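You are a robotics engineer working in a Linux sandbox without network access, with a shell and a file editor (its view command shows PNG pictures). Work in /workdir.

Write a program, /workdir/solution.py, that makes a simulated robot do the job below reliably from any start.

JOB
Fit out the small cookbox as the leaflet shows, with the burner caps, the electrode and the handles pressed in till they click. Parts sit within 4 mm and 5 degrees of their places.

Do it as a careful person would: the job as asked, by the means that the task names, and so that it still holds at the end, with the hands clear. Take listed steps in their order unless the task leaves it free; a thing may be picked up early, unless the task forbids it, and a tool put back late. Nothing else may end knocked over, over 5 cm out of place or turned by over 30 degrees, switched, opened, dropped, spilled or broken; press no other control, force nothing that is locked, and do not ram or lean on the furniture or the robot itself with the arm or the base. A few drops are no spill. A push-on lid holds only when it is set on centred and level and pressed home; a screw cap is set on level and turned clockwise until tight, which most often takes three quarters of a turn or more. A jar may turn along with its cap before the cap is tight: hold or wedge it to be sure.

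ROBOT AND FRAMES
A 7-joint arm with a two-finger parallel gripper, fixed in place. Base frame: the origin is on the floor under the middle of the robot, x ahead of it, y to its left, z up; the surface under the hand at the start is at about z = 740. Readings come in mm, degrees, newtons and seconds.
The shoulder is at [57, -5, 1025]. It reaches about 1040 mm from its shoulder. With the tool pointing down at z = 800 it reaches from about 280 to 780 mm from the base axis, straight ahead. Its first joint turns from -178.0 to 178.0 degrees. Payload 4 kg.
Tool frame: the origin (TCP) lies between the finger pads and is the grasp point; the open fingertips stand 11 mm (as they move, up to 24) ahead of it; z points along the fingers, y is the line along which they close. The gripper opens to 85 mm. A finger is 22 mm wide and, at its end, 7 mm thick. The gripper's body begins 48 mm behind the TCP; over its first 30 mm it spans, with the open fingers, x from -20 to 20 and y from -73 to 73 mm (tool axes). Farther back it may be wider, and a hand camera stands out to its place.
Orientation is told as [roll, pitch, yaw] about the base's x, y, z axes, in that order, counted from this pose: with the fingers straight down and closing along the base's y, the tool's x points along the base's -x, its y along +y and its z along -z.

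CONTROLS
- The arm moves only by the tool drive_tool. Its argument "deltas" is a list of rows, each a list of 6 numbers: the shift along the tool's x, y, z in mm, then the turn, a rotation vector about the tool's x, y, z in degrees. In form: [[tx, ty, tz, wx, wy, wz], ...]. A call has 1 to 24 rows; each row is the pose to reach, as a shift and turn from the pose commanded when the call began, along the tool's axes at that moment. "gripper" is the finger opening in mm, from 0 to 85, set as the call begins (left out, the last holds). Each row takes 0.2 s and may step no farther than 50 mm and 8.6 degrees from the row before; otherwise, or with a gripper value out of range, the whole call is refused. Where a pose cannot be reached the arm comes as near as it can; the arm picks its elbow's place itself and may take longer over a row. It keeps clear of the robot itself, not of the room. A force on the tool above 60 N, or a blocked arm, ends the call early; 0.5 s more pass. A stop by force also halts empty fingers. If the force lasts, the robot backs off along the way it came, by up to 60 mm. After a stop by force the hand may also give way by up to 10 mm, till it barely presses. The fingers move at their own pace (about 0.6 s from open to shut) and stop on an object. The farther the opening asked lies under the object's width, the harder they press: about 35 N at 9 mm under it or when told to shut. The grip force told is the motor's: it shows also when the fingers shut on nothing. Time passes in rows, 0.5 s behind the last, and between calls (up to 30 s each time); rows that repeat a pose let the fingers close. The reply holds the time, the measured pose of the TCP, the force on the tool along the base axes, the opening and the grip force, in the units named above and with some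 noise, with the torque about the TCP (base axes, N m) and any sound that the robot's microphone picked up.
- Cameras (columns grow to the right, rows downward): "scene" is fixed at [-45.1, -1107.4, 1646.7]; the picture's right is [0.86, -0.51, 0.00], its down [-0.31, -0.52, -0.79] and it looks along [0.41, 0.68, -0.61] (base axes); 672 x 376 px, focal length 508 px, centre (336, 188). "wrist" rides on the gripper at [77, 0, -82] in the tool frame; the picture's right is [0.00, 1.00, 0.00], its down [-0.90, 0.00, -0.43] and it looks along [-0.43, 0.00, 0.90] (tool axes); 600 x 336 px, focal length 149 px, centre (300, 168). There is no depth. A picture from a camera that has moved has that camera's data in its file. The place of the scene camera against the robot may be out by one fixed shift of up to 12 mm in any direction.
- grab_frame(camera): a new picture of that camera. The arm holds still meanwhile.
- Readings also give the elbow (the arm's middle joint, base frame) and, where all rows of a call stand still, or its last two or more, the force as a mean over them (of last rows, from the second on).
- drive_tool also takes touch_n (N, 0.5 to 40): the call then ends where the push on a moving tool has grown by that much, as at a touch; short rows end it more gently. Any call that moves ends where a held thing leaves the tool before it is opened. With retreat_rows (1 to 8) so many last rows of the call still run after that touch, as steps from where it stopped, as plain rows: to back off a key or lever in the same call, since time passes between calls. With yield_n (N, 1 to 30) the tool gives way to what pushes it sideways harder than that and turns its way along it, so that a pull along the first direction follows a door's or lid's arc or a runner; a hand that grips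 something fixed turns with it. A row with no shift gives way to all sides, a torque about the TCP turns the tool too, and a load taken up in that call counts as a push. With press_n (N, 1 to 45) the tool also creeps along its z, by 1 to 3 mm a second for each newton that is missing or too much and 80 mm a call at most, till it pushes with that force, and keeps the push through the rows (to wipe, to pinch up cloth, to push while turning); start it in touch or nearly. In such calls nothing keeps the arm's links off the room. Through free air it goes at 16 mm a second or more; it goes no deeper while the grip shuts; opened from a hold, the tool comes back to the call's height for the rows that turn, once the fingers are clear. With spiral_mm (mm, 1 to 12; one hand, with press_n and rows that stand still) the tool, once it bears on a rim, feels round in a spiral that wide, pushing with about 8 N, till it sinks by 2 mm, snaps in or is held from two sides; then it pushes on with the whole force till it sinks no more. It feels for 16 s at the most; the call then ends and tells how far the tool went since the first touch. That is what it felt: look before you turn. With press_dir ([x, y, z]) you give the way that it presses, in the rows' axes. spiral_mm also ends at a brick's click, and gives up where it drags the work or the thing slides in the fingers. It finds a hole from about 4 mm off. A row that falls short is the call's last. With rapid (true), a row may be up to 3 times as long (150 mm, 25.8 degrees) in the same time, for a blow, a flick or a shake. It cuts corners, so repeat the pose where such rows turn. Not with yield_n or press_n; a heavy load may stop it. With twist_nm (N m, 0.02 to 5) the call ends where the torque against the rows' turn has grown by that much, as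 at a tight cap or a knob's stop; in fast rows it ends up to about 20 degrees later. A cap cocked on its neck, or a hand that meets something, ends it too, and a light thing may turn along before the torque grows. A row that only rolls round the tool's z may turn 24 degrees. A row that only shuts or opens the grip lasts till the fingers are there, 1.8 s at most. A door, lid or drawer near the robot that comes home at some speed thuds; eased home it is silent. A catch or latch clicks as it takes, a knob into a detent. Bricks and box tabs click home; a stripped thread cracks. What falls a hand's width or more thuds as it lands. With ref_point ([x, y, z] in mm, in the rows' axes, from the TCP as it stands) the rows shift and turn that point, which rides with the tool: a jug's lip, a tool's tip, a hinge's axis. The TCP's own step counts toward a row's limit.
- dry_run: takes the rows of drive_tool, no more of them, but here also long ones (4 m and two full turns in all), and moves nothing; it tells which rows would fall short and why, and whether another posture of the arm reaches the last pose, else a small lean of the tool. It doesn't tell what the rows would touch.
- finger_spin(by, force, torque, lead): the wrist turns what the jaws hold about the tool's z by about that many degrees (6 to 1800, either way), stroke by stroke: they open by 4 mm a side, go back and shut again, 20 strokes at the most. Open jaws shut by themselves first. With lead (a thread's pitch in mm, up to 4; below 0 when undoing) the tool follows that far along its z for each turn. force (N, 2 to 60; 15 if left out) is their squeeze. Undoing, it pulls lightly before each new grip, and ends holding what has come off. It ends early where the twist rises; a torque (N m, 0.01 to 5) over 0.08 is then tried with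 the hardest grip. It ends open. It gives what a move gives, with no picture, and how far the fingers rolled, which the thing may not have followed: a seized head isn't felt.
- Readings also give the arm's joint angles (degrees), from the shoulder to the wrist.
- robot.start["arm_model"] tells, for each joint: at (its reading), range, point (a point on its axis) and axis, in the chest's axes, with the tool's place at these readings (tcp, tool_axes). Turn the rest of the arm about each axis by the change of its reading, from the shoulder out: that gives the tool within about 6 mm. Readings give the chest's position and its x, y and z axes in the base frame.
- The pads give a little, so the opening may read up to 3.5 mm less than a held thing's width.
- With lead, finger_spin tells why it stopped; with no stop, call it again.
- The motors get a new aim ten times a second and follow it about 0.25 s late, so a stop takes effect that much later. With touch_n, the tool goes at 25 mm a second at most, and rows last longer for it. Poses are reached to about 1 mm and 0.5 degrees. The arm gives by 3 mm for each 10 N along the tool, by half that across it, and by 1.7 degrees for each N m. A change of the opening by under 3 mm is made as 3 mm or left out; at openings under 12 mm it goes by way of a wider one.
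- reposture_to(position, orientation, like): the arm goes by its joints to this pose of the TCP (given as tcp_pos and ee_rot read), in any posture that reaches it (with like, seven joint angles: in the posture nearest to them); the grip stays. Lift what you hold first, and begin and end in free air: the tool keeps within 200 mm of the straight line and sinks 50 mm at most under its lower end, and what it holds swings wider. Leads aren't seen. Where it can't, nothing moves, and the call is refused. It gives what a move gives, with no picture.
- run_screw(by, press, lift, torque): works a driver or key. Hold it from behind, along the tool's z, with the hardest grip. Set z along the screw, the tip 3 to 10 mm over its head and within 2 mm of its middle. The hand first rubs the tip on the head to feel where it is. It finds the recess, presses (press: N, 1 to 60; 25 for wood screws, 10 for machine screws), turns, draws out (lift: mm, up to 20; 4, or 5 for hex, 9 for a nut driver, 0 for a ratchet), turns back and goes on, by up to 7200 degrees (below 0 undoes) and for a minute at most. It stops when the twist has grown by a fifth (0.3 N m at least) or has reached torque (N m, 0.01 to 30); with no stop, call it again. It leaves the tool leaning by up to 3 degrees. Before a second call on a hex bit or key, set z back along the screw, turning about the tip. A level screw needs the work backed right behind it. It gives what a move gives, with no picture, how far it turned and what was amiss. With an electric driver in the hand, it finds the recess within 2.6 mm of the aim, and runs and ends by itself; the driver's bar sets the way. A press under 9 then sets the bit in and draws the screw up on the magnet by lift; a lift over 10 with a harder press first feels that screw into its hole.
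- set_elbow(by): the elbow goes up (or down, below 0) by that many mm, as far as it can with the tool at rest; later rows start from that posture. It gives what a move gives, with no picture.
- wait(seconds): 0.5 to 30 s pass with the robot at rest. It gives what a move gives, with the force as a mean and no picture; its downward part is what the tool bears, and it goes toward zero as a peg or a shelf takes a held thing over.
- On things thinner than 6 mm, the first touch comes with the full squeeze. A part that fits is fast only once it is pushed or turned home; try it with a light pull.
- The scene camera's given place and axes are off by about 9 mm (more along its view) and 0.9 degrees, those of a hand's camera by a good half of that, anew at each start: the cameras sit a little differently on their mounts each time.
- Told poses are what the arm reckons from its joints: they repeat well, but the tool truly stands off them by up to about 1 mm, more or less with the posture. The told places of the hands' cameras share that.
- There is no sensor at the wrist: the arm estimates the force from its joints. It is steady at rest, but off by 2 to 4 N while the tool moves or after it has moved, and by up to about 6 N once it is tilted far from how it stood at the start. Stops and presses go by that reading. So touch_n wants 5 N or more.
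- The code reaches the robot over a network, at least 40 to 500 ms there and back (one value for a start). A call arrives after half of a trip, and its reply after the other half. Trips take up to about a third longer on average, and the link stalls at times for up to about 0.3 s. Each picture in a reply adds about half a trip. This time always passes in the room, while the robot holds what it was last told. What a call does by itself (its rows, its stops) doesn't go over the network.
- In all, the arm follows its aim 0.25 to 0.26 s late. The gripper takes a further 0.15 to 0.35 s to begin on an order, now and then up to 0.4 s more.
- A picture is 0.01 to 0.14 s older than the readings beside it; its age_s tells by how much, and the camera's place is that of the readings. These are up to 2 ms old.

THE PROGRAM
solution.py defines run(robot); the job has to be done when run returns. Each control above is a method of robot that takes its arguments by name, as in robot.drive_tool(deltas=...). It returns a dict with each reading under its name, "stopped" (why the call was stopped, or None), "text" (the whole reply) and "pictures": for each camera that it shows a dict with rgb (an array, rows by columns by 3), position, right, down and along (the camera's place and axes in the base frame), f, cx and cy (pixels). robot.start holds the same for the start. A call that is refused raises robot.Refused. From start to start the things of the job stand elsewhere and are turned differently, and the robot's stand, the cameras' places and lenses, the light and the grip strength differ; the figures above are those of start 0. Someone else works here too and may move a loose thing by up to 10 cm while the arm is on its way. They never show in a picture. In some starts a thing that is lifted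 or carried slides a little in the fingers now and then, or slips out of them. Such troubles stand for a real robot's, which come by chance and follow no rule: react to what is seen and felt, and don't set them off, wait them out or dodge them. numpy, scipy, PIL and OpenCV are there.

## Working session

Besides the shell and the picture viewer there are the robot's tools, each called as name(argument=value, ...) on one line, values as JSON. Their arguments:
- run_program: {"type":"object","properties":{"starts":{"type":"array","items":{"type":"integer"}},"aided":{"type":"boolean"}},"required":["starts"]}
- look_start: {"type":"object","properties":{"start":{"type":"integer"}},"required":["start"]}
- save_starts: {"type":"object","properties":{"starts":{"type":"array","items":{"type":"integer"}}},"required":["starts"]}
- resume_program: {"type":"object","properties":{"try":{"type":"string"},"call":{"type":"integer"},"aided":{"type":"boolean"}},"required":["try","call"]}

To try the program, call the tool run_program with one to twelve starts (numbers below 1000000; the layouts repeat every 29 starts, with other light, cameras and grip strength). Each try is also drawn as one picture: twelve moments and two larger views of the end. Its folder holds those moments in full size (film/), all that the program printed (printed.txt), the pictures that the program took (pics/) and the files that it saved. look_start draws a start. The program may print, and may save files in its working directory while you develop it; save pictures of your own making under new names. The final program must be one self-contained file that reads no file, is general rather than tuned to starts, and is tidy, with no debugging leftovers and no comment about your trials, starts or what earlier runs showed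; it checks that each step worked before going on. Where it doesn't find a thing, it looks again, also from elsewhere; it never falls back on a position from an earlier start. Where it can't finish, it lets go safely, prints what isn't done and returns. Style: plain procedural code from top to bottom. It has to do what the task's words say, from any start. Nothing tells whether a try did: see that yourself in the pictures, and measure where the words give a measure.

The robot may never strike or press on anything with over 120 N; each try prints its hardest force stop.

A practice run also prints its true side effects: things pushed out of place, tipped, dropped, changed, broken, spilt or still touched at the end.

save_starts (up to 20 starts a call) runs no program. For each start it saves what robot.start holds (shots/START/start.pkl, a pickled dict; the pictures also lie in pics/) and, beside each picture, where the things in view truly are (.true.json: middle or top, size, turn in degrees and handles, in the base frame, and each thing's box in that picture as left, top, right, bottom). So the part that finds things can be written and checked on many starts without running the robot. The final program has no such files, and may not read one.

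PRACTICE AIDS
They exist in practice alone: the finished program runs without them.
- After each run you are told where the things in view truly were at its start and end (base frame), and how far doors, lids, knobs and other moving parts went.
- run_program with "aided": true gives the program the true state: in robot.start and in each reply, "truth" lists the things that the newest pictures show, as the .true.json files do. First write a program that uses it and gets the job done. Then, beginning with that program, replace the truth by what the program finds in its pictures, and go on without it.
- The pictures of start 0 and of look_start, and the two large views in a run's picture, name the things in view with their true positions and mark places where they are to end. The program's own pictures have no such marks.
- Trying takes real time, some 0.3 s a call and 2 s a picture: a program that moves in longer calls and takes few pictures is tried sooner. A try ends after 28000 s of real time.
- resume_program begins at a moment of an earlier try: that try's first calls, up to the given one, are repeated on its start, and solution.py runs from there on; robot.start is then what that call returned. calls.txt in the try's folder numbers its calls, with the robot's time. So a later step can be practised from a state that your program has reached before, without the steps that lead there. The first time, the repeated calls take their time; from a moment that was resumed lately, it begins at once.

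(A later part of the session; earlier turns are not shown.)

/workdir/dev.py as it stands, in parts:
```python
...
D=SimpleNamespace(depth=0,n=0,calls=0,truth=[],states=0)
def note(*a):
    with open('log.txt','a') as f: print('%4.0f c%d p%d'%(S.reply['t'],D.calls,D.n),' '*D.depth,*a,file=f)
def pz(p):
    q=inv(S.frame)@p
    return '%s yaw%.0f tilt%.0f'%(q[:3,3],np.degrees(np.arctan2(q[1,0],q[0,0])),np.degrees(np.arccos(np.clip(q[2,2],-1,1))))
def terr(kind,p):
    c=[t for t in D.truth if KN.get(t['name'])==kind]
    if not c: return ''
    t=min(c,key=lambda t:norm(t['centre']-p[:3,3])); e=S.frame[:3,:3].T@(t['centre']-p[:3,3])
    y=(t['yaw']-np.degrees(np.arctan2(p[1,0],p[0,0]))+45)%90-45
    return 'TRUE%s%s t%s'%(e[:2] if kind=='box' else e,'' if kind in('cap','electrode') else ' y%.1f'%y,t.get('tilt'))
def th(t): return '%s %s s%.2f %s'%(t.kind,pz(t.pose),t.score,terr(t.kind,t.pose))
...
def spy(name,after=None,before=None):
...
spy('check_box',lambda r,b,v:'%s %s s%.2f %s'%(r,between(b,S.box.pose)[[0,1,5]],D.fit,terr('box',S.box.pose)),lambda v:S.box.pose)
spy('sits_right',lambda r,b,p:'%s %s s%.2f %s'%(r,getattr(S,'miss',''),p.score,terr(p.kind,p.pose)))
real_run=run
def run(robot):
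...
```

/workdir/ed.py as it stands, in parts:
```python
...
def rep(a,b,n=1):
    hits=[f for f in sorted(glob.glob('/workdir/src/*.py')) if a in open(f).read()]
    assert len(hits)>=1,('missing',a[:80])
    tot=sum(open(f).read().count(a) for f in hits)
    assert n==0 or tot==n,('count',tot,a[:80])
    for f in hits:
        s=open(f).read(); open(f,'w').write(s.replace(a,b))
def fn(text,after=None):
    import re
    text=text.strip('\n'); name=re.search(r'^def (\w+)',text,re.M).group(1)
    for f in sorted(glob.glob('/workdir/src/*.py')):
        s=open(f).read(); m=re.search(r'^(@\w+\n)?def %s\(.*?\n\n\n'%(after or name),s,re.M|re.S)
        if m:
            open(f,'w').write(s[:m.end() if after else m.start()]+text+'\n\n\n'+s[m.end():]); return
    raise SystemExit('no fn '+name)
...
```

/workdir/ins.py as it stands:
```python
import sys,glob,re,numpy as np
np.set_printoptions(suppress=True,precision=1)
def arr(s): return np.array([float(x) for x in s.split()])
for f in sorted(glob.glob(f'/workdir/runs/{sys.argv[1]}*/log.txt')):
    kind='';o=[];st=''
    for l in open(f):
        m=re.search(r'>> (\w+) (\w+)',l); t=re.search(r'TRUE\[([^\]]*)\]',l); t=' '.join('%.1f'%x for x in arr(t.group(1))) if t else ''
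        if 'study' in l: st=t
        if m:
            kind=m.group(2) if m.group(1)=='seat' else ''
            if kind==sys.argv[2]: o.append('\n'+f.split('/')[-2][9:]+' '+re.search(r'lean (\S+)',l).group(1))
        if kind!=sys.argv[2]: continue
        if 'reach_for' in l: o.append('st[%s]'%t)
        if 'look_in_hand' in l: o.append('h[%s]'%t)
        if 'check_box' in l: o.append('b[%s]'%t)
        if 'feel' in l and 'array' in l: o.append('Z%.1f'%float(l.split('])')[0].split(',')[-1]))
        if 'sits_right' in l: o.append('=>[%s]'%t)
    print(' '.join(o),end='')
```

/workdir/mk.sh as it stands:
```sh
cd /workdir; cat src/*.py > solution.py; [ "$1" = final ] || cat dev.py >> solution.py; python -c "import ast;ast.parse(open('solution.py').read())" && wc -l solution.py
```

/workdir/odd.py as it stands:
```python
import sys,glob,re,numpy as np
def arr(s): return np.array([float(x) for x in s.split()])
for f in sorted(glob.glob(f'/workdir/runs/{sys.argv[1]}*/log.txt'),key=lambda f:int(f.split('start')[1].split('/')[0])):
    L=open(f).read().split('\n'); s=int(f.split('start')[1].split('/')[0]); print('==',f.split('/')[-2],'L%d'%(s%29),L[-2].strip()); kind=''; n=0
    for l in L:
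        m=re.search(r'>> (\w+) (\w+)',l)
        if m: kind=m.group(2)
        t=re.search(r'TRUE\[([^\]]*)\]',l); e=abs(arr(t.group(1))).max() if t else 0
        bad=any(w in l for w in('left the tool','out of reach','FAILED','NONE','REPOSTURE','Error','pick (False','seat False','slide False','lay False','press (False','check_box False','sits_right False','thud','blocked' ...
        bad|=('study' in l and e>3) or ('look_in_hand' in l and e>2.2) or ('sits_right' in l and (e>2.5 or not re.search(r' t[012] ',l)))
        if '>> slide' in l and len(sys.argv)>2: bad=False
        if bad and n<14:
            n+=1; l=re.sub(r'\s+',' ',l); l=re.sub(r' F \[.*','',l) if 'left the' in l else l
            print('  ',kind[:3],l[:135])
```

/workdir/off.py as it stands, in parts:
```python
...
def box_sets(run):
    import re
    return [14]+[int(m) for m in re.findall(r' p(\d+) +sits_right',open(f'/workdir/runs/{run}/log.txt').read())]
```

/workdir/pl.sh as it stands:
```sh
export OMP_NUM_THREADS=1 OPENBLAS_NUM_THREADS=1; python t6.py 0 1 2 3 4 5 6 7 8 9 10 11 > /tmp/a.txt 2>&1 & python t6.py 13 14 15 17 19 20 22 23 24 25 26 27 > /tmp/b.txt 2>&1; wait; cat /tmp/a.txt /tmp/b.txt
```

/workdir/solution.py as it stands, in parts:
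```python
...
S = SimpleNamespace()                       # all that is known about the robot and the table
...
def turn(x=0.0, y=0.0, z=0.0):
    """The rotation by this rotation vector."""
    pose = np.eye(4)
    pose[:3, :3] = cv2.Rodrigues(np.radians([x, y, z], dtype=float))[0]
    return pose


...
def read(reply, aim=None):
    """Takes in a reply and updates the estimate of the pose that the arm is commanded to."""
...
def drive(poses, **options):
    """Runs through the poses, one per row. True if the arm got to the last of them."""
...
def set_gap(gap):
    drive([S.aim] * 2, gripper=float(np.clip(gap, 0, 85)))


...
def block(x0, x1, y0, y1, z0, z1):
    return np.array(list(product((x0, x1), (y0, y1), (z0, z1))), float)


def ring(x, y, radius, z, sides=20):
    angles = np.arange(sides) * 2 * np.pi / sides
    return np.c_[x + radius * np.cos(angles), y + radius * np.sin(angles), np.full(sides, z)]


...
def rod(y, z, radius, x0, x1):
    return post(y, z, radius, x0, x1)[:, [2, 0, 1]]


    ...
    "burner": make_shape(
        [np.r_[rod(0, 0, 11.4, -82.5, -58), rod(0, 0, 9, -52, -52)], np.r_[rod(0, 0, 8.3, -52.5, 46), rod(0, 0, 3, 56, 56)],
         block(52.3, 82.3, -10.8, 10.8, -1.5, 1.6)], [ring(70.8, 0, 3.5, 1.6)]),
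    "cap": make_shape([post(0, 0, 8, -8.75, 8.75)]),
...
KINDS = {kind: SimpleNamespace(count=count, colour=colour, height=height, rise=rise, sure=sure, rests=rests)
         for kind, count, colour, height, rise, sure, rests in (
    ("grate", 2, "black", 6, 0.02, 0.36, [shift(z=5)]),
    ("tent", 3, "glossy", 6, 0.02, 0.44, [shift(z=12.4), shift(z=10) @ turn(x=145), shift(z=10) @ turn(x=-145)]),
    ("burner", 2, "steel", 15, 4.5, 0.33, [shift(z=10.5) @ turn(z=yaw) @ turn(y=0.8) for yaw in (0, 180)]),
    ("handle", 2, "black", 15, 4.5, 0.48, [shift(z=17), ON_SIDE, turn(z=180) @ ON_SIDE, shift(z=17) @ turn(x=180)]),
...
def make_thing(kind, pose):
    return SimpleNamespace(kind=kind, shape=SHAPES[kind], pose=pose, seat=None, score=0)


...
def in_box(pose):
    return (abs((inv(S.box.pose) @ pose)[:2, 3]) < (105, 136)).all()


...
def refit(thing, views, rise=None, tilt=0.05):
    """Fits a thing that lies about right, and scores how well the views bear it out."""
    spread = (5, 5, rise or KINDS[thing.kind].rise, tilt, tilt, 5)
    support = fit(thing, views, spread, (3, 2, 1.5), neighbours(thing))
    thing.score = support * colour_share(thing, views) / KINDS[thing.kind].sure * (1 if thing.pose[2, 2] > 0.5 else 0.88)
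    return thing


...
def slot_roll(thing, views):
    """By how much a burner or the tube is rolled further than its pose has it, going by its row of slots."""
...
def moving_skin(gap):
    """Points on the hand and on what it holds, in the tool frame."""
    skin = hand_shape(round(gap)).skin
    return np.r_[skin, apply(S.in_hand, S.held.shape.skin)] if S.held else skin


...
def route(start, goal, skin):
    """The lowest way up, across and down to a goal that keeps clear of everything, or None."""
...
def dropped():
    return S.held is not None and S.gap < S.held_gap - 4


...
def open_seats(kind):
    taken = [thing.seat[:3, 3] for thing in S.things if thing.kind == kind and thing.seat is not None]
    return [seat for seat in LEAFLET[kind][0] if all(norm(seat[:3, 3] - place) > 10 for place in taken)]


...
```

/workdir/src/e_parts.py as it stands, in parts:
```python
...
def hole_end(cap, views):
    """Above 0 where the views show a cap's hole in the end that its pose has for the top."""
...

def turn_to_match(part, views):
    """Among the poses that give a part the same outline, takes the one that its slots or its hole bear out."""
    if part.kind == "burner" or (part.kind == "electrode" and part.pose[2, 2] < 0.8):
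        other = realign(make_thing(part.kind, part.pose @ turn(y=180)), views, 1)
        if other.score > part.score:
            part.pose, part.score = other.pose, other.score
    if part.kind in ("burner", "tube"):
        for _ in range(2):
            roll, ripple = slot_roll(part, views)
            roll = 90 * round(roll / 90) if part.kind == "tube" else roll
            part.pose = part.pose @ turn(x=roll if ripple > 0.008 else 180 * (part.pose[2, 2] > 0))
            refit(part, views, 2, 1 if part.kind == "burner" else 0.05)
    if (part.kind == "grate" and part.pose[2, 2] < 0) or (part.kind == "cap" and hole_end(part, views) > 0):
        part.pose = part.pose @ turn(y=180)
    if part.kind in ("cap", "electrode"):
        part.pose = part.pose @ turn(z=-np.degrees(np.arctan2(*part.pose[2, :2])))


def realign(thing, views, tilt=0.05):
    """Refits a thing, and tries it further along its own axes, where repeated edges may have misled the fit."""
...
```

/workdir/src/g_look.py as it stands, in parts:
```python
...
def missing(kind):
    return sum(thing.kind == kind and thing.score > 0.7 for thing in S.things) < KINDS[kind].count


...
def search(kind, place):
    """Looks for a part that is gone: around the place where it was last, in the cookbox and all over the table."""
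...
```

View /workdir/v/a.png

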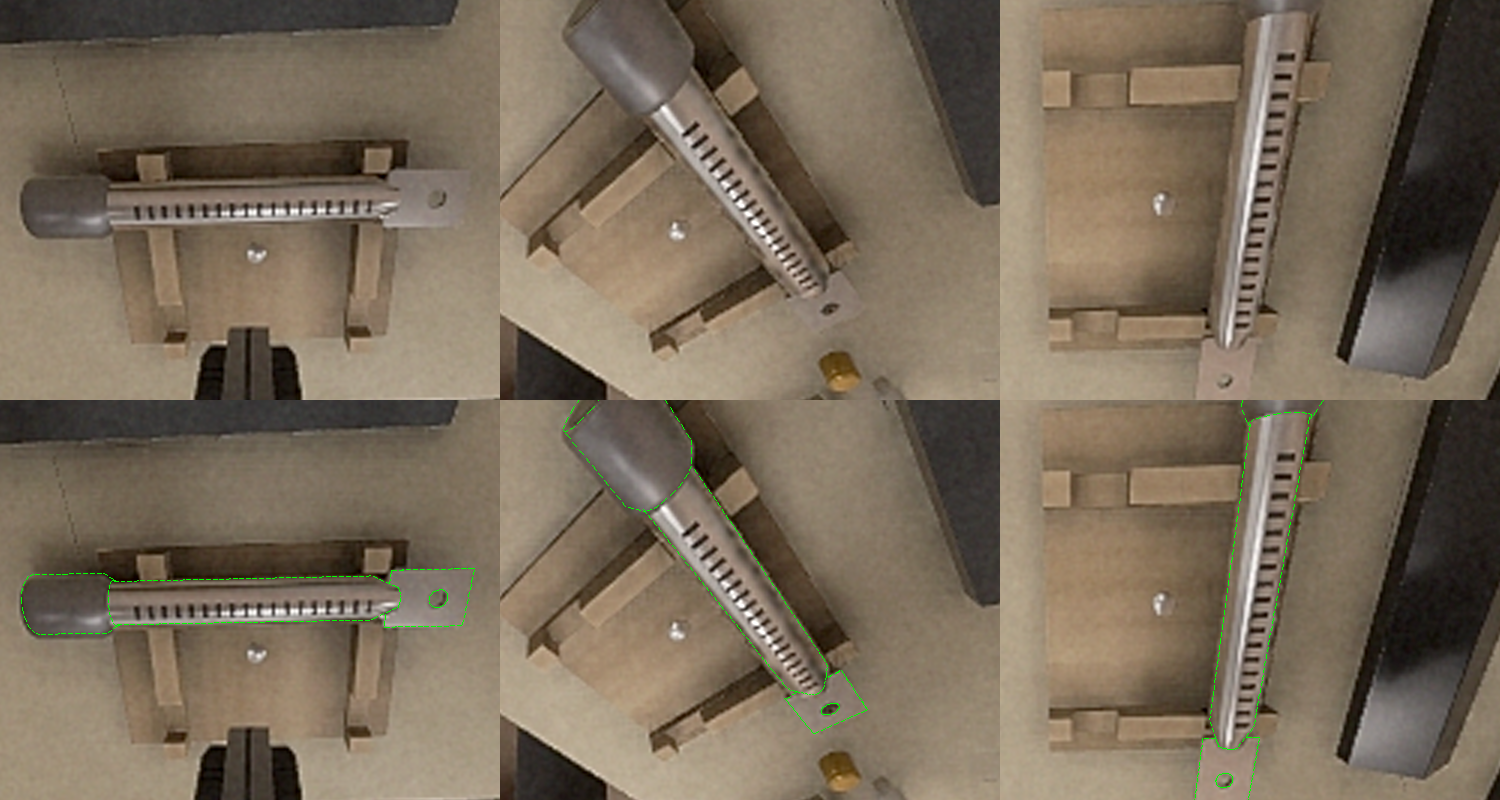

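```bash
cd /workdir && python - <<'E'
from ed import *
rep('''[np.r_[rod(0, 0, 11.4, -82.5, -58), rod(0, 0, 9, -52, -52)], np.r_[rod(0, 0, 8.3, -52.5, 46), rod(0, 0, 3, 56, 56)],
         block(52.3, 82.3, -10.8, 10.8, -1.5, 1.6)], [ring(70.8, 0, 3.5, 1.6)]),''',
'''[np.r_[rod(0, 0, 11.4, -81, -57), rod(0, 0, 9, -83, -52.2)], np.r_[rod(0, 0, 8.3, -52.5, 46), rod(0, 0, 3.7, 56, 56)],
         block(52, 82.2, -11, 11, -1, 1.8)], [ring(70.8, 0, 3.5, 1.8)]),''')
fn('''
def turn_to_match(part, views):
    """Among the poses that give a part much the same outline, takes the one that its details bear out."""
    if part.kind in ("burner", "tube"):
        for _ in range(2):
            roll, ripple = slot_roll(part, views)
            roll = 90 * round(roll / 90) if part.kind == "tube" else roll
            part.pose = part.pose @ turn(x=roll if ripple > 0.008 else 180 * (part.pose[2, 2] > 0))
            refit(part, views, 2, 1 if part.kind == "burner" else 0.05)
    if part.kind == "burner" or (part.kind == "electrode" and part.pose[2, 2] < 0.8):
        other = realign(make_thing(part.kind, part.pose @ (turn(z=180) if part.kind == "burner" else turn(y=180))), views, 1)
        if other.score > 1.04 * part.score:
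            part.pose, part.score = other.pose, other.score
    if (part.kind == "grate" and part.pose[2, 2] < 0) or (part.kind == "cap" and hole_end(part, views) > 0):
        part.pose = part.pose @ turn(y=180)
    if part.kind in ("cap", "electrode"):
        part.pose = part.pose @ turn(z=-np.degrees(np.arctan2(*part.pose[2, :2])))
''')
s=open('dev.py').read()
s=s[:s.index("spy('sits_right'")]+'''spy('confirm',lambda r,b,p,*a:'%s %s s%.2f %s'%(r,p.kind,p.score,terr(p.kind,p.pose)))
spy('note_if_seated',lambda r,b,p:'%s %s'%(p.seat is not None,pz(b)) if in_box(b) else None,lambda p:p.pose)
spy('hunt',lambda r,*a:th(r)); spy('search',lambda r,b,k,*a:'%s missing %s'%(k,missing(k))); spy('hole_end',lambda r,b,c,*a:'%.2f'%r if r>-.2 else None)
INJECT=@INJECT@
D.rng=None; D.todo=None; D.seating=False
real_travel,real_seat,real_fit_all=travel,seat,fit_all
def seat(plan):
    if D.rng is None:
        D.rng=np.random.default_rng(int(abs(S.mount[:3,3]).sum()*1000)); D.todo={k:int(D.rng.integers(KINDS[k].count)) for k in INJECT}
    k=plan.part.kind; D.seating=k in D.todo and KINDS[k].count-len(open_seats(k))>=D.todo[k]
    return real_seat(plan)
def travel(goal,gap=None):
    if D.seating and S.held:
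        D.seating=False; del D.todo[S.held.kind]; P=route(S.aim,goal,moving_skin(S.gap))
        K=[i for i,p in enumerate(P) if (abs((inv(S.frame)@p)[:2,3])<(130,160)).all()]; i=max(0,int(D.rng.choice(K))-2)
        drive(P[:i+1]); g=S.gap; note('INJECT',S.held.kind,pz(S.tool))
        if not dropped(): drive((P[i+1:]+[P[-1]]*3)[:3],gripper=g+10); set_gap(max(0,g-14))
        return False
    return real_travel(goal,gap)
def fit_all(kind):
    r=real_fit_all(kind)
    if not r: note('GAVE UP',kind)
    return r or bool(INJECT)
'''+s[s.index('real_run=run'):]
open('dev.py','w').write(s)
open('mk.sh','w').write('''cd /workdir; cat src/*.py > solution.py; [ "$1" = final ] || sed "s/@INJECT@/'$1'.split()/" dev.py >> solution.py; python -m pyflakes solution.py 2>/dev/null | head; python -c "import ast;ast.parse(open('solution.py').read())" && wc -l solution.py\n''')
s=open('odd.py').read().replace("'sits_right False'","'confirm False','INJECT','GAVE UP','hunt'").replace("'sits_right' in l","'confirm' in l").replace('n<14','n<int(sys.argv[3] if len(sys.argv)>3 else 14)')
open('odd.py','w').write(s)
s=open('off.py').read().replace('+sits_right','+(?:sits_right|confirm True)'); open('off.py','w').write(s)
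s=open('ins.py').read().replace('sits_right','confirm'); open('ins.py','w').write(s)
E
bash mk.sh "burner cap tube electrode tent grate handle"; bash pl.sh | cut -c1-200 | sed 's/bu .*|te/te/'
```

```text
1776 solution.py
0 te 0.3 0.3 slide79:6.4(24,24) 0.4|gr 0.1 3.2(10,10)|ha 1.3 1.6 23s
1 te 0.3 0.4 0.8|gr 0.1 0.7(10,10)|ha 1.9(10,0) lay200:24.1(58,32) 7.5(58,32) 19s
2 te 0.5 0.1 1.6(10,10)|gr 0.0 0.6|ha 2.4(10,10) 4.8(14,10) 15s
3 te 1.0 0.5 2.4(20,20)|gr 0.1 slide159:7.0(20,20) 0.2|ha 1.7 1.9 18s
4 te 0.9(10,10) 0.9 slide99:6.4(24,24) 0.2|gr 0.0 0.4|ha 1.2 1.3 15s
5 te 0.5 0.5 slide139:7.6(24,24) 0.2|gr 0.1 slide160:6.8(20,20) 0.1|ha 1.8(8,0) lay445:69.7(32,58) lay0:17.5(32,32) 7.5(58,32) 11s
6 te 0.2 0.3 3.8(20,20)|gr 0.1 0.1|ha 1.3 1.7 15s
7 te 0.2 1.6(10,10) slide119:6.8(24,24) 0.2|gr 0.1 2.2(10,10)|ha 1.8 2.0 16s
8 te 0.3 0.3 0.8|gr 0.0 5.9(10,10)|ha 1.5 1.7 20s
9 te 0.3 0.2 1.0(10,10)|gr 0.1 0.3|ha 1.6 1.6 14s
10 te 0.2 0.1 0.2|gr 0.1 0.2|ha 1.4 1.9(11,0) 16s
11 te 0.4 0.5 2.2(20,20)|gr 0.1 slide79:5.5 0.3|ha 1.8 lay306:85.7(10,10) lay0:68.7(32,58) lay0:14.8(32,32) 6.8(58,32) 15s
13 te 0.4 0.2 slide44:5.4(12,12) 0.4|gr 0.1 slide119:6.2 0.2|ha 1.9 slide119:19.0(8,8) NONE 18s
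14 te 0.3 0.1 2.6(20,20)|gr 0.1 0.1|ha 1.8 2.7(10,10) 15s
15 te 0.4 0.6 0.2|gr 0.1 4.3(10,10)|ha 1.5 2.6 15s
17 te 0.3 1.1 slide79:6.3(24,24) 0.3|gr 0.1 5.1(10,10)|ha 1.2 1.7 14s
19 te 0.3 0.1 slide59:6.0(24,24) 0.2|gr 0.2 1.5(10,10)|ha 1.8(9,0) lay223:24.8(32,58) lay61:9.2(58,32) 1.3 17s
20 te 0.2 0.4 slide179:9.2(36,36) 0.3|gr 0.1 0.3|ha 1.4(9,0) 6.5(14,10) 19s
22 te 0.1 3.0 slide119:7.6(36,36) 0.1|gr 0.1 0.3|ha 1.5 1.8 22s
23 te 0.2 1.1 slide59:5.8(12,12) 0.3|gr 0.0 0.1|ha 5.0(20,20) lay142:21.8(45,45) 7.4(58,32) 22s
24 te 0.3 0.2 2.9(20,20)|gr 0.1 5.1(10,10)|ha 1.8(15,0) 2.3 13s
25 te 0.3 0.6 1.9(20,20)|gr 0.1 0.2|ha 1.7 2.0(9,0) 13s
26 te 0.4 1.0(10,10) slide179:9.2(36,36) 0.2|gr 0.1 5.7(10,10)|ha 1.7 2.2(12,0) 13s
27 te 0.1 0.3 2.6(20,20)|gr 0.0 0.4|ha 1.6 2.4(10,10) 14s
```

run_program(starts=[10,11,13,14], aided=true)

```text
start 10: the program ran to its end; ended at 1842 s after 947 calls; force stops 0; side effects: none; picture: runs/016_start10/film.png
truly, at the start (base frame, mm): short burner middle [349.0, 319.0, 759.0], turned 180.0 degrees; small grate middle [407.0, -373.0, 745.0], turned 170.0 degrees; short burner middle [403.0, 319.0, 759.0], turned 180.0 degrees; small grate middle [637.0, -327.0, 745.0], turned -3.0 degrees; short heat tent middle [490.0, 338.0, 752.0], turned -1.0 degrees; short heat tent middle [588.0, 305.0, 752.0], turned 3.0 degrees; short heat tent middle [690.0, 298.0, 752.0], turned -18.0 degrees; crossover tube middle [308.0, -62.0, 747.0], turned -83.0 degrees; burner cap middle [431.0, 34.0, 749.0], turned -2.0 degrees; burner cap middle [433.0, -232.0, 749.0], turned -131.0 degrees; carry handle middle [302.0, 239.0, 757.0], turned -1.0 degrees; carry handle middle [392.0, -38.0, 760.0], turned 132.0 degrees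; spark electrode middle [422.0, 161.0, 760.0], turned -10.0 degrees; small cookbox middle [569.0, -9.0, 786.0], turned -90.0 degrees
truly, at the end (base frame, mm): short burner middle [567.0, 64.0, 778.0], turned -90.0 degrees; small grate middle [569.0, -76.0, 827.0], turned -90.0 degrees; short burner middle [566.0, -81.0, 778.0], turned -90.0 degrees; small grate middle [570.0, 60.0, 827.0], turned 90.0 degrees; short heat tent middle [569.0, -81.0, 806.0], turned -90.0 degrees; short heat tent middle [568.0, 64.0, 806.0], turned -90.0 degrees; short heat tent middle [569.0, -9.0, 806.0], turned -90.0 degrees; crossover tube middle [589.0, -8.0, 778.0], turned 90.0 degrees; burner cap middle [485.0, 185.0, 749.0], turned -68.0 degrees; carry handle middle [302.0, 239.0, 757.0], turned -1.0 degrees; carry handle middle [506.0, 34.0, 837.0], turned 88.0 degrees; small cookbox middle [569.0, -9.0, 786.0], turned -90.0 degrees
Not fitted: 2 x cap, 2 x handle

start 11: the program ran to its end; ended at 1895 s after 966 calls; force stops 0; side effects: none; picture: runs/016_start11/film.png
truly, at the start (base frame, mm): short burner middle [449.0, 269.0, 759.0], turned 180.0 degrees; small grate middle [480.0, -384.0, 745.0], turned -3.0 degrees; short burner middle [503.0, 269.0, 759.0], turned 180.0 degrees; small grate middle [718.0, -396.0, 745.0], turned -25.0 degrees; short heat tent middle [587.0, 314.0, 752.0], turned 0.0 degrees; short heat tent middle [671.0, 298.0, 752.0], turned 4.0 degrees; short heat tent middle [799.0, 359.0, 752.0], turned 135.0 degrees; crossover tube middle [511.0, 91.0, 747.0], turned -76.0 degrees; burner cap middle [505.0, -249.0, 749.0], turned 136.0 degrees; carry handle middle [518.0, -7.0, 750.0], turned 7.0 degrees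; carry handle middle [408.0, -184.0, 757.0], turned 7.0 degrees; spark electrode middle [415.0, -1.0, 760.0], turned 73.0 degrees; small cookbox middle [669.0, -59.0, 786.0], turned -90.0 degrees
truly, at the end (base frame, mm): short burner middle [666.0, -131.0, 778.0], turned -90.0 degrees; small grate middle [670.0, 8.0, 827.0], turned 90.0 degrees; short burner middle [666.0, 14.0, 778.0], turned -90.0 degrees; small grate middle [669.0, -126.0, 827.0], turned -89.0 degrees; short heat tent middle [669.0, -131.0, 806.0], turned -90.0 degrees; short heat tent middle [669.0, 13.0, 806.0], turned -90.0 degrees; short heat tent middle [669.0, -59.0, 806.0], turned 90.0 degrees; crossover tube middle [689.0, -57.0, 778.0], turned -90.0 degrees; carry handle middle [669.0, -214.0, 823.0], turned -90.0 degrees; carry handle middle [669.0, 96.0, 823.0], turned 90.0 degrees; small cookbox middle [669.0, -59.0, 786.0], turned -90.0 degrees
The cookbox is fitted out.

start 13: the program ran to its end; ended at 2248 s after 1299 calls; force stops 0; side effects: none; picture: runs/016_start13/film.png
truly, at the start (base frame, mm): short burner middle [472.0, -92.0, 759.0], turned 135.0 degrees; small grate middle [55.0, -581.0, 745.0], turned -45.0 degrees; short burner middle [510.0, -130.0, 759.0], turned 135.0 degrees; small grate middle [222.0, -775.0, 745.0], turned 111.0 degrees; short heat tent middle [560.0, -183.0, 752.0], turned -55.0 degrees; short heat tent middle [661.0, -252.0, 752.0], turned -45.0 degrees; short heat tent middle [737.0, -320.0, 752.0], turned -28.0 degrees; crossover tube middle [367.0, -305.0, 747.0], turned -127.0 degrees; burner cap middle [294.0, -319.0, 749.0], turned -140.0 degrees; burner cap middle [7.0, -493.0, 749.0],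 turned 115.0 degrees; carry handle middle [293.0, -267.0, 763.0], turned -45.0 degrees; carry handle middle [216.0, -440.0, 750.0], turned 83.0 degrees; spark electrode middle [155.0, -479.0, 760.0], turned 26.0 degrees; small cookbox middle [396.0, -479.0, 786.0], turned -135.0 degrees
truly, at the end (base frame, mm): small grate middle [349.0, -528.0, 827.0], turned 45.0 degrees; short burner middle [344.0, -528.0, 778.0], turned -135.0 degrees; small grate middle [445.0, -432.0, 827.0], turned -135.0 degrees; short heat tent middle [571.0, -137.0, 760.0], turned -160.0 degrees; short heat tent middle [396.0, -480.0, 806.0], turned -135.0 degrees; short heat tent middle [447.0, -429.0, 806.0], turned -135.0 degrees; crossover tube middle [410.0, -494.0, 778.0], turned -135.0 degrees; carry handle middle [506.0, -370.0, 823.0], turned -135.0 degrees; carry handle middle [287.0, -589.0, 823.0], turned 45.0 degrees; small cookbox middle [396.0, -479.0, 786.0], turned -135.0 degrees
Not fitted: 1 x tent

start 14: the program ran to its end; ended at 1495 s after 795 calls; force stops 0; side effects: none; picture: runs/016_start14/film.png
truly, at the start (base frame, mm): short burner middle [298.0, 323.0, 759.0], turned 1.0 degrees; small grate middle [351.0, -285.0, 745.0], turned 7.0 degrees; short burner middle [353.0, 369.0, 759.0], turned 180.0 degrees; small grate middle [521.0, -290.0, 745.0], turned 2.0 degrees; short heat tent middle [441.0, 465.0, 752.0], turned 6.0 degrees; short heat tent middle [526.0, 383.0, 752.0], turned 1.0 degrees; short heat tent middle [653.0, 456.0, 752.0], turned -166.0 degrees; crossover tube middle [368.0, 127.0, 747.0], turned -109.0 degrees; burner cap middle [364.0, -7.0, 749.0], turned 130.0 degrees; burner cap middle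 [428.0, 294.0, 749.0], turned -33.0 degrees; carry handle middle [253.0, 114.0, 757.0], turned 175.0 degrees; carry handle middle [296.0, -40.0, 763.0], turned 0.0 degrees; spark electrode middle [553.0, 248.0, 760.0], turned -10.0 degrees; small cookbox middle [519.0, 41.0, 786.0], turned -90.0 degrees
truly, at the end (base frame, mm): small grate middle [519.0, -26.0, 827.0], turned 90.0 degrees; small grate middle [520.0, 109.0, 827.0], turned -90.0 degrees; short heat tent middle [519.0, -30.0, 806.0], turned -90.0 degrees; short heat tent middle [519.0, 113.0, 806.0], turned -90.0 degrees; short heat tent middle [519.0, 42.0, 806.0], turned -90.0 degrees; crossover tube middle [539.0, 41.0, 778.0], turned 90.0 degrees; carry handle middle [519.0, 196.0, 823.0], turned 90.0 degrees; carry handle middle [519.0, -114.0, 823.0], turned 90.0 degrees; small cookbox middle [519.0, 41.0, 786.0], turned -90.0 degrees; cookbox leaflet middle [764.0, 63.0, 873.0], turned -84.0 degrees
The cookbox is fitted out.
```

```bash
cd /workdir; cat > story.py <<'E'
import sys,glob,re,numpy as np
def arr(s): return np.array([float(x) for x in s.split()])
for f in sorted(glob.glob(f'/workdir/runs/{sys.argv[1]}*/log.txt'),key=lambda f:int(f.split('start')[1].split('/')[0])):
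    L=open(f).read().split('\n'); s=int(f.split('start')[1].split('/')[0]); print('==',f.split('/')[-2],'L%d'%(s%29),L[-2].strip()); o=[]; odd=False; t0=0; kind=''
    for l in L[:-1]:
        w=l.split(); t=re.search(r'TRUE\[([^\]]*)\]',l); e=np.linalg.norm(arr(t.group(1))) if t else 0
        m=re.search(r'>> (\w+) (\w+)',l); x=None
        if m: kind=m.group(2); o.append(m.group(1).upper()+(re.search(r'tilt(\d+)',l).group(1) if m.group(1)=='lay' else '')); odd|=m.group(1)=='lay'; nf=0
        m=re.search(r' (study|hunt) (\w+) .*tilt(\d+) s([\d.]+)',l)
        if m:
            tt=re.search(r' t(\d+)',l); d=int(m.group(3))-int(tt.group(1)) if tt else 0
            if m.group(1)=='hunt' or e>3 or abs(d)>7: x='%s(%s,%.1f%s)'%(m.group(1)[:2],m.group(3),float(m.group(4)),' e%.0f/%d'%(e,d) if e>3 or abs(d)>7 else '')
        if 'look_in_hand' in l and e>3: x='ih%.0f'%e
        m=re.search(r'feel \(True, .left ([\d.]+)',l)
        if m and float(m.group(1))>3: x='hit%.0f'%float(m.group(1))
        if 'confirm True' in l and (e>3 or not re.search(r' t[012] ',l)): x='WRONG%.0f'%e
        for a,b in (('INJECT','INJ'),('left the tool','drop'),('out of reach','REACH'),('next_move NONE','NONE'),("reach_for ('NONE'",'gone'),('REPOSTURE','REPOSTURE'),('Error','ERROR'),('pick (False','pick-'),('slide False','slide-'),('lay False','lay-'),('press (False','press-'),('check_box False','BOX-'),('confirm False','conf-'),('blocked','BLOCKED'),('above 60','FORCE'),('GAVE UP','GAVEUP'),('put_aside','aside'),('FAILED','trav-')):
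            if a in l and not (b=='trav-' and o and o[-1]=='drop'): x=b
        if 'survey' in l and int(w[2][1:])>25: x='survey'
        if x: o.append(x); odd=True
        if 'confirm True' in l or 'GAVE UP' in l or 'END' in l:
            if odd: print(' ',t0,kind[:3],' '.join(o)[:int(sys.argv[2]) if len(sys.argv)>2 else 330])
            o=[]; odd=False; t0=w[0]
E
python story.py 016
```

```text
== 016_start10 L10 1842 c947 p332  END cpu 367
  164 bur SEAT INJ hu(21,1.7) SEAT
  287 cap SEAT INJ hu(2,1.6 e4/-88) st(1,1.2 e1/-89) NONE st(38,1.1 e4/-52) NONE st(20,1.1 e3/-70) NONE st(26,1.2 e3/-64) NONE st(26,1.3 e3/-64) NONE st(23,1.1 e3/-67) NONE st(29,1.2 e3/-61) GAVEUP
  522 tub SLIDE SEAT INJ hu(75,0.4 e21/-15) survey st(0,1.0 e3/-9) LAY0 ih3 LAY0 NONE st(0,1.8 e1/-90) SLIDE LAY90 SEAT
  884 ele SEAT INJ hu(92,2.1) LAY90 LAY0 SEAT
  1075 ten SEAT INJ hu(21,1.9) SEAT
  1324 gra SEAT INJ hu(0,1.9) SEAT
  1425 han SEAT INJ hu(6,1.0 e3/6) st(6,1.2 e3/6) st(12,1.4 e34/12) SEAT pick- st(8,1.5 e34/8) SEAT hit6 pick- st(7,1.4 e34/7) SEAT hit12 pick- st(5,1.3 e34/-14) SEAT hit13 pick- st(5,1.4 e34/-18) SEAT hit15 pick- st(2,1.6 e31/-25) SEAT hit8 pick- st(5,1.4 e29/-27) SEAT hit18 pick- st(5,1.4 e31/-18) SEAT hit12 pick- st(6,1.4 e33/-24) SEAT 
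== 016_start11 L11 1895 c966 p359  END cpu 465
  183 bur SEAT INJ hu(108,1.3 e2/35) st(107,0.3 e14/34) survey st(63,0.5 e14/-10) NONE hu(72,1.3) st(108,0.4 e14/35) survey st(71,0.5 e13/-2) NONE hu(72,1.2) st(108,0.4 e14/35) survey st(73,0.6 e14/0) NONE hu(108,1.3 e2/35) st(107,0.3 e14/34) survey st(72,0.4 e14/-1) NONE hu(73,1.3) st(107,0.3 e14/34) survey st(71,0.7 e12/-2) st(71,0.7 e1
  763 cap SEAT INJ hu(8,2.1 e2/8) st(8,1.6 e1/8) SEAT
  874 tub SEAT INJ hu(24,2.0) LAY0 SEAT
  1020 ele SEAT INJ hu(1,1.7) SEAT
  1119 ten SEAT INJ hu(18,1.3) SEAT
  1394 han SLIDE SEAT INJ hu(0,2.2) SEAT drop ih8 trav- hu(0,2.0 e7/0) SEAT
  1588 han LAY90 hu(15,1.0 e205/-75) st(15,1.1 e206/-75) st(13,0.5 e217/-77) NONE hu(37,0.1 e201/37) survey LAY90 LAY90 SEAT INJ hu(28,2.2) SEAT
== 016_start13 L13 2248 c1299 p413  END cpu 468
  0 bur SEAT INJ hu(20,1.4 e1/-140) st(23,1.3 e1/-137) st(66,0.6 e7/-94) st(67,0.5 e7/-93) SEAT pick- st(75,0.6 e6/-72) st(75,0.6 e6/-72) SEAT ih6 ih6 hit15 ih7 hit16 ih8 hit15 ih8 hit13 ih7 hit16 hit64 aside st(22,0.8 e7/-79) st(51,0.9 e2/-50) SEAT hit7 hit8 hit7 ih3 hit10 ih3 hit5 hit57 aside st(56,0.9 e3/-19) st(56,0.8 e4/-19) SEAT i
  577 cap SEAT INJ hu(1,2.3) SEAT
  730 tub SEAT INJ hu(88,2.3) LAY90 hit18 pick- LAY90 SEAT
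  920 ele SEAT INJ hu(121,0.0 e213/31) survey LAY0 ih4 hu(86,0.7 e201/-4) LAY0 SEAT
  1186 ten SEAT INJ hu(153,1.5) LAY90 ih3 SLIDE SEAT
  1358 ten hu(50,1.2 e50/50) st(50,0.9 e50/50) NONE st(56,0.4 e47/56) hu(0,0.0 e66/0) survey NONE hu(72,0.0 e135/72) survey NONE NONE NONE NONE GAVEUP
  1590 gra SLIDE SEAT INJ hu(0,1.7) SEAT
  1706 han st(0,0.7 e6/0) hu(1,1.9) SEAT INJ hu(2,1.4 e10/-88) st(2,1.3 e10/-88) st(12,1.2 e7/-78) SEAT pick- st(12,1.3 e8/-78) SEAT ih8 ih7 press- press- conf- st(14,1.1 e8/-76) SEAT ih7 ih7 press- press- conf- st(9,1.1 e9/-81) SEAT ih8 ih8 hit4 ih8 ih8 hit5 ih8 ih8 hit6 ih8 aside hu(22,1.0 e133/-68) st(22,0.9 e133/-68) st(38,0.3 e133/-52
  2108 han hu(93,1.0) LAY90 LAY0 SEAT
== 016_start14 L14 1494 c795 p276  END cpu 319
  0 bur SEAT INJ hu(177,1.4 e4/177) st(3,1.5 e5/3) SEAT
  304 cap SEAT INJ hu(4,2.5) SEAT
  409 tub NONE SEAT drop pick- hu(60,0.8 e33/60) st(30,1.1 e34/30) NONE SLIDE SEAT INJ hu(179,2.0 e1/179) SEAT
  595 ele SEAT INJ hu(1,1.5) SEAT
  808 ten SEAT INJ hu(4,1.3 e22/0) st(4,1.2 e22/0) SEAT
  966 gra SEAT ih30 drop INJ SEAT
  1107 han st(0,0.6 e7/0) hu(1,1.7) st(1,0.7 e6/1) SEAT ih6 INJ hu(121,0.9 e1/31) st(121,0.8 e12/31) NONE SLIDE hu(4,1.0 e7/-86) st(4,0.6 e10/-86) SEAT pick- LAY90 drop lay- hu(75,0.0 e106/-15) NONE hu(128,0.1 e170/38) survey LAY90 LAY90 LAY0 SEAT
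```

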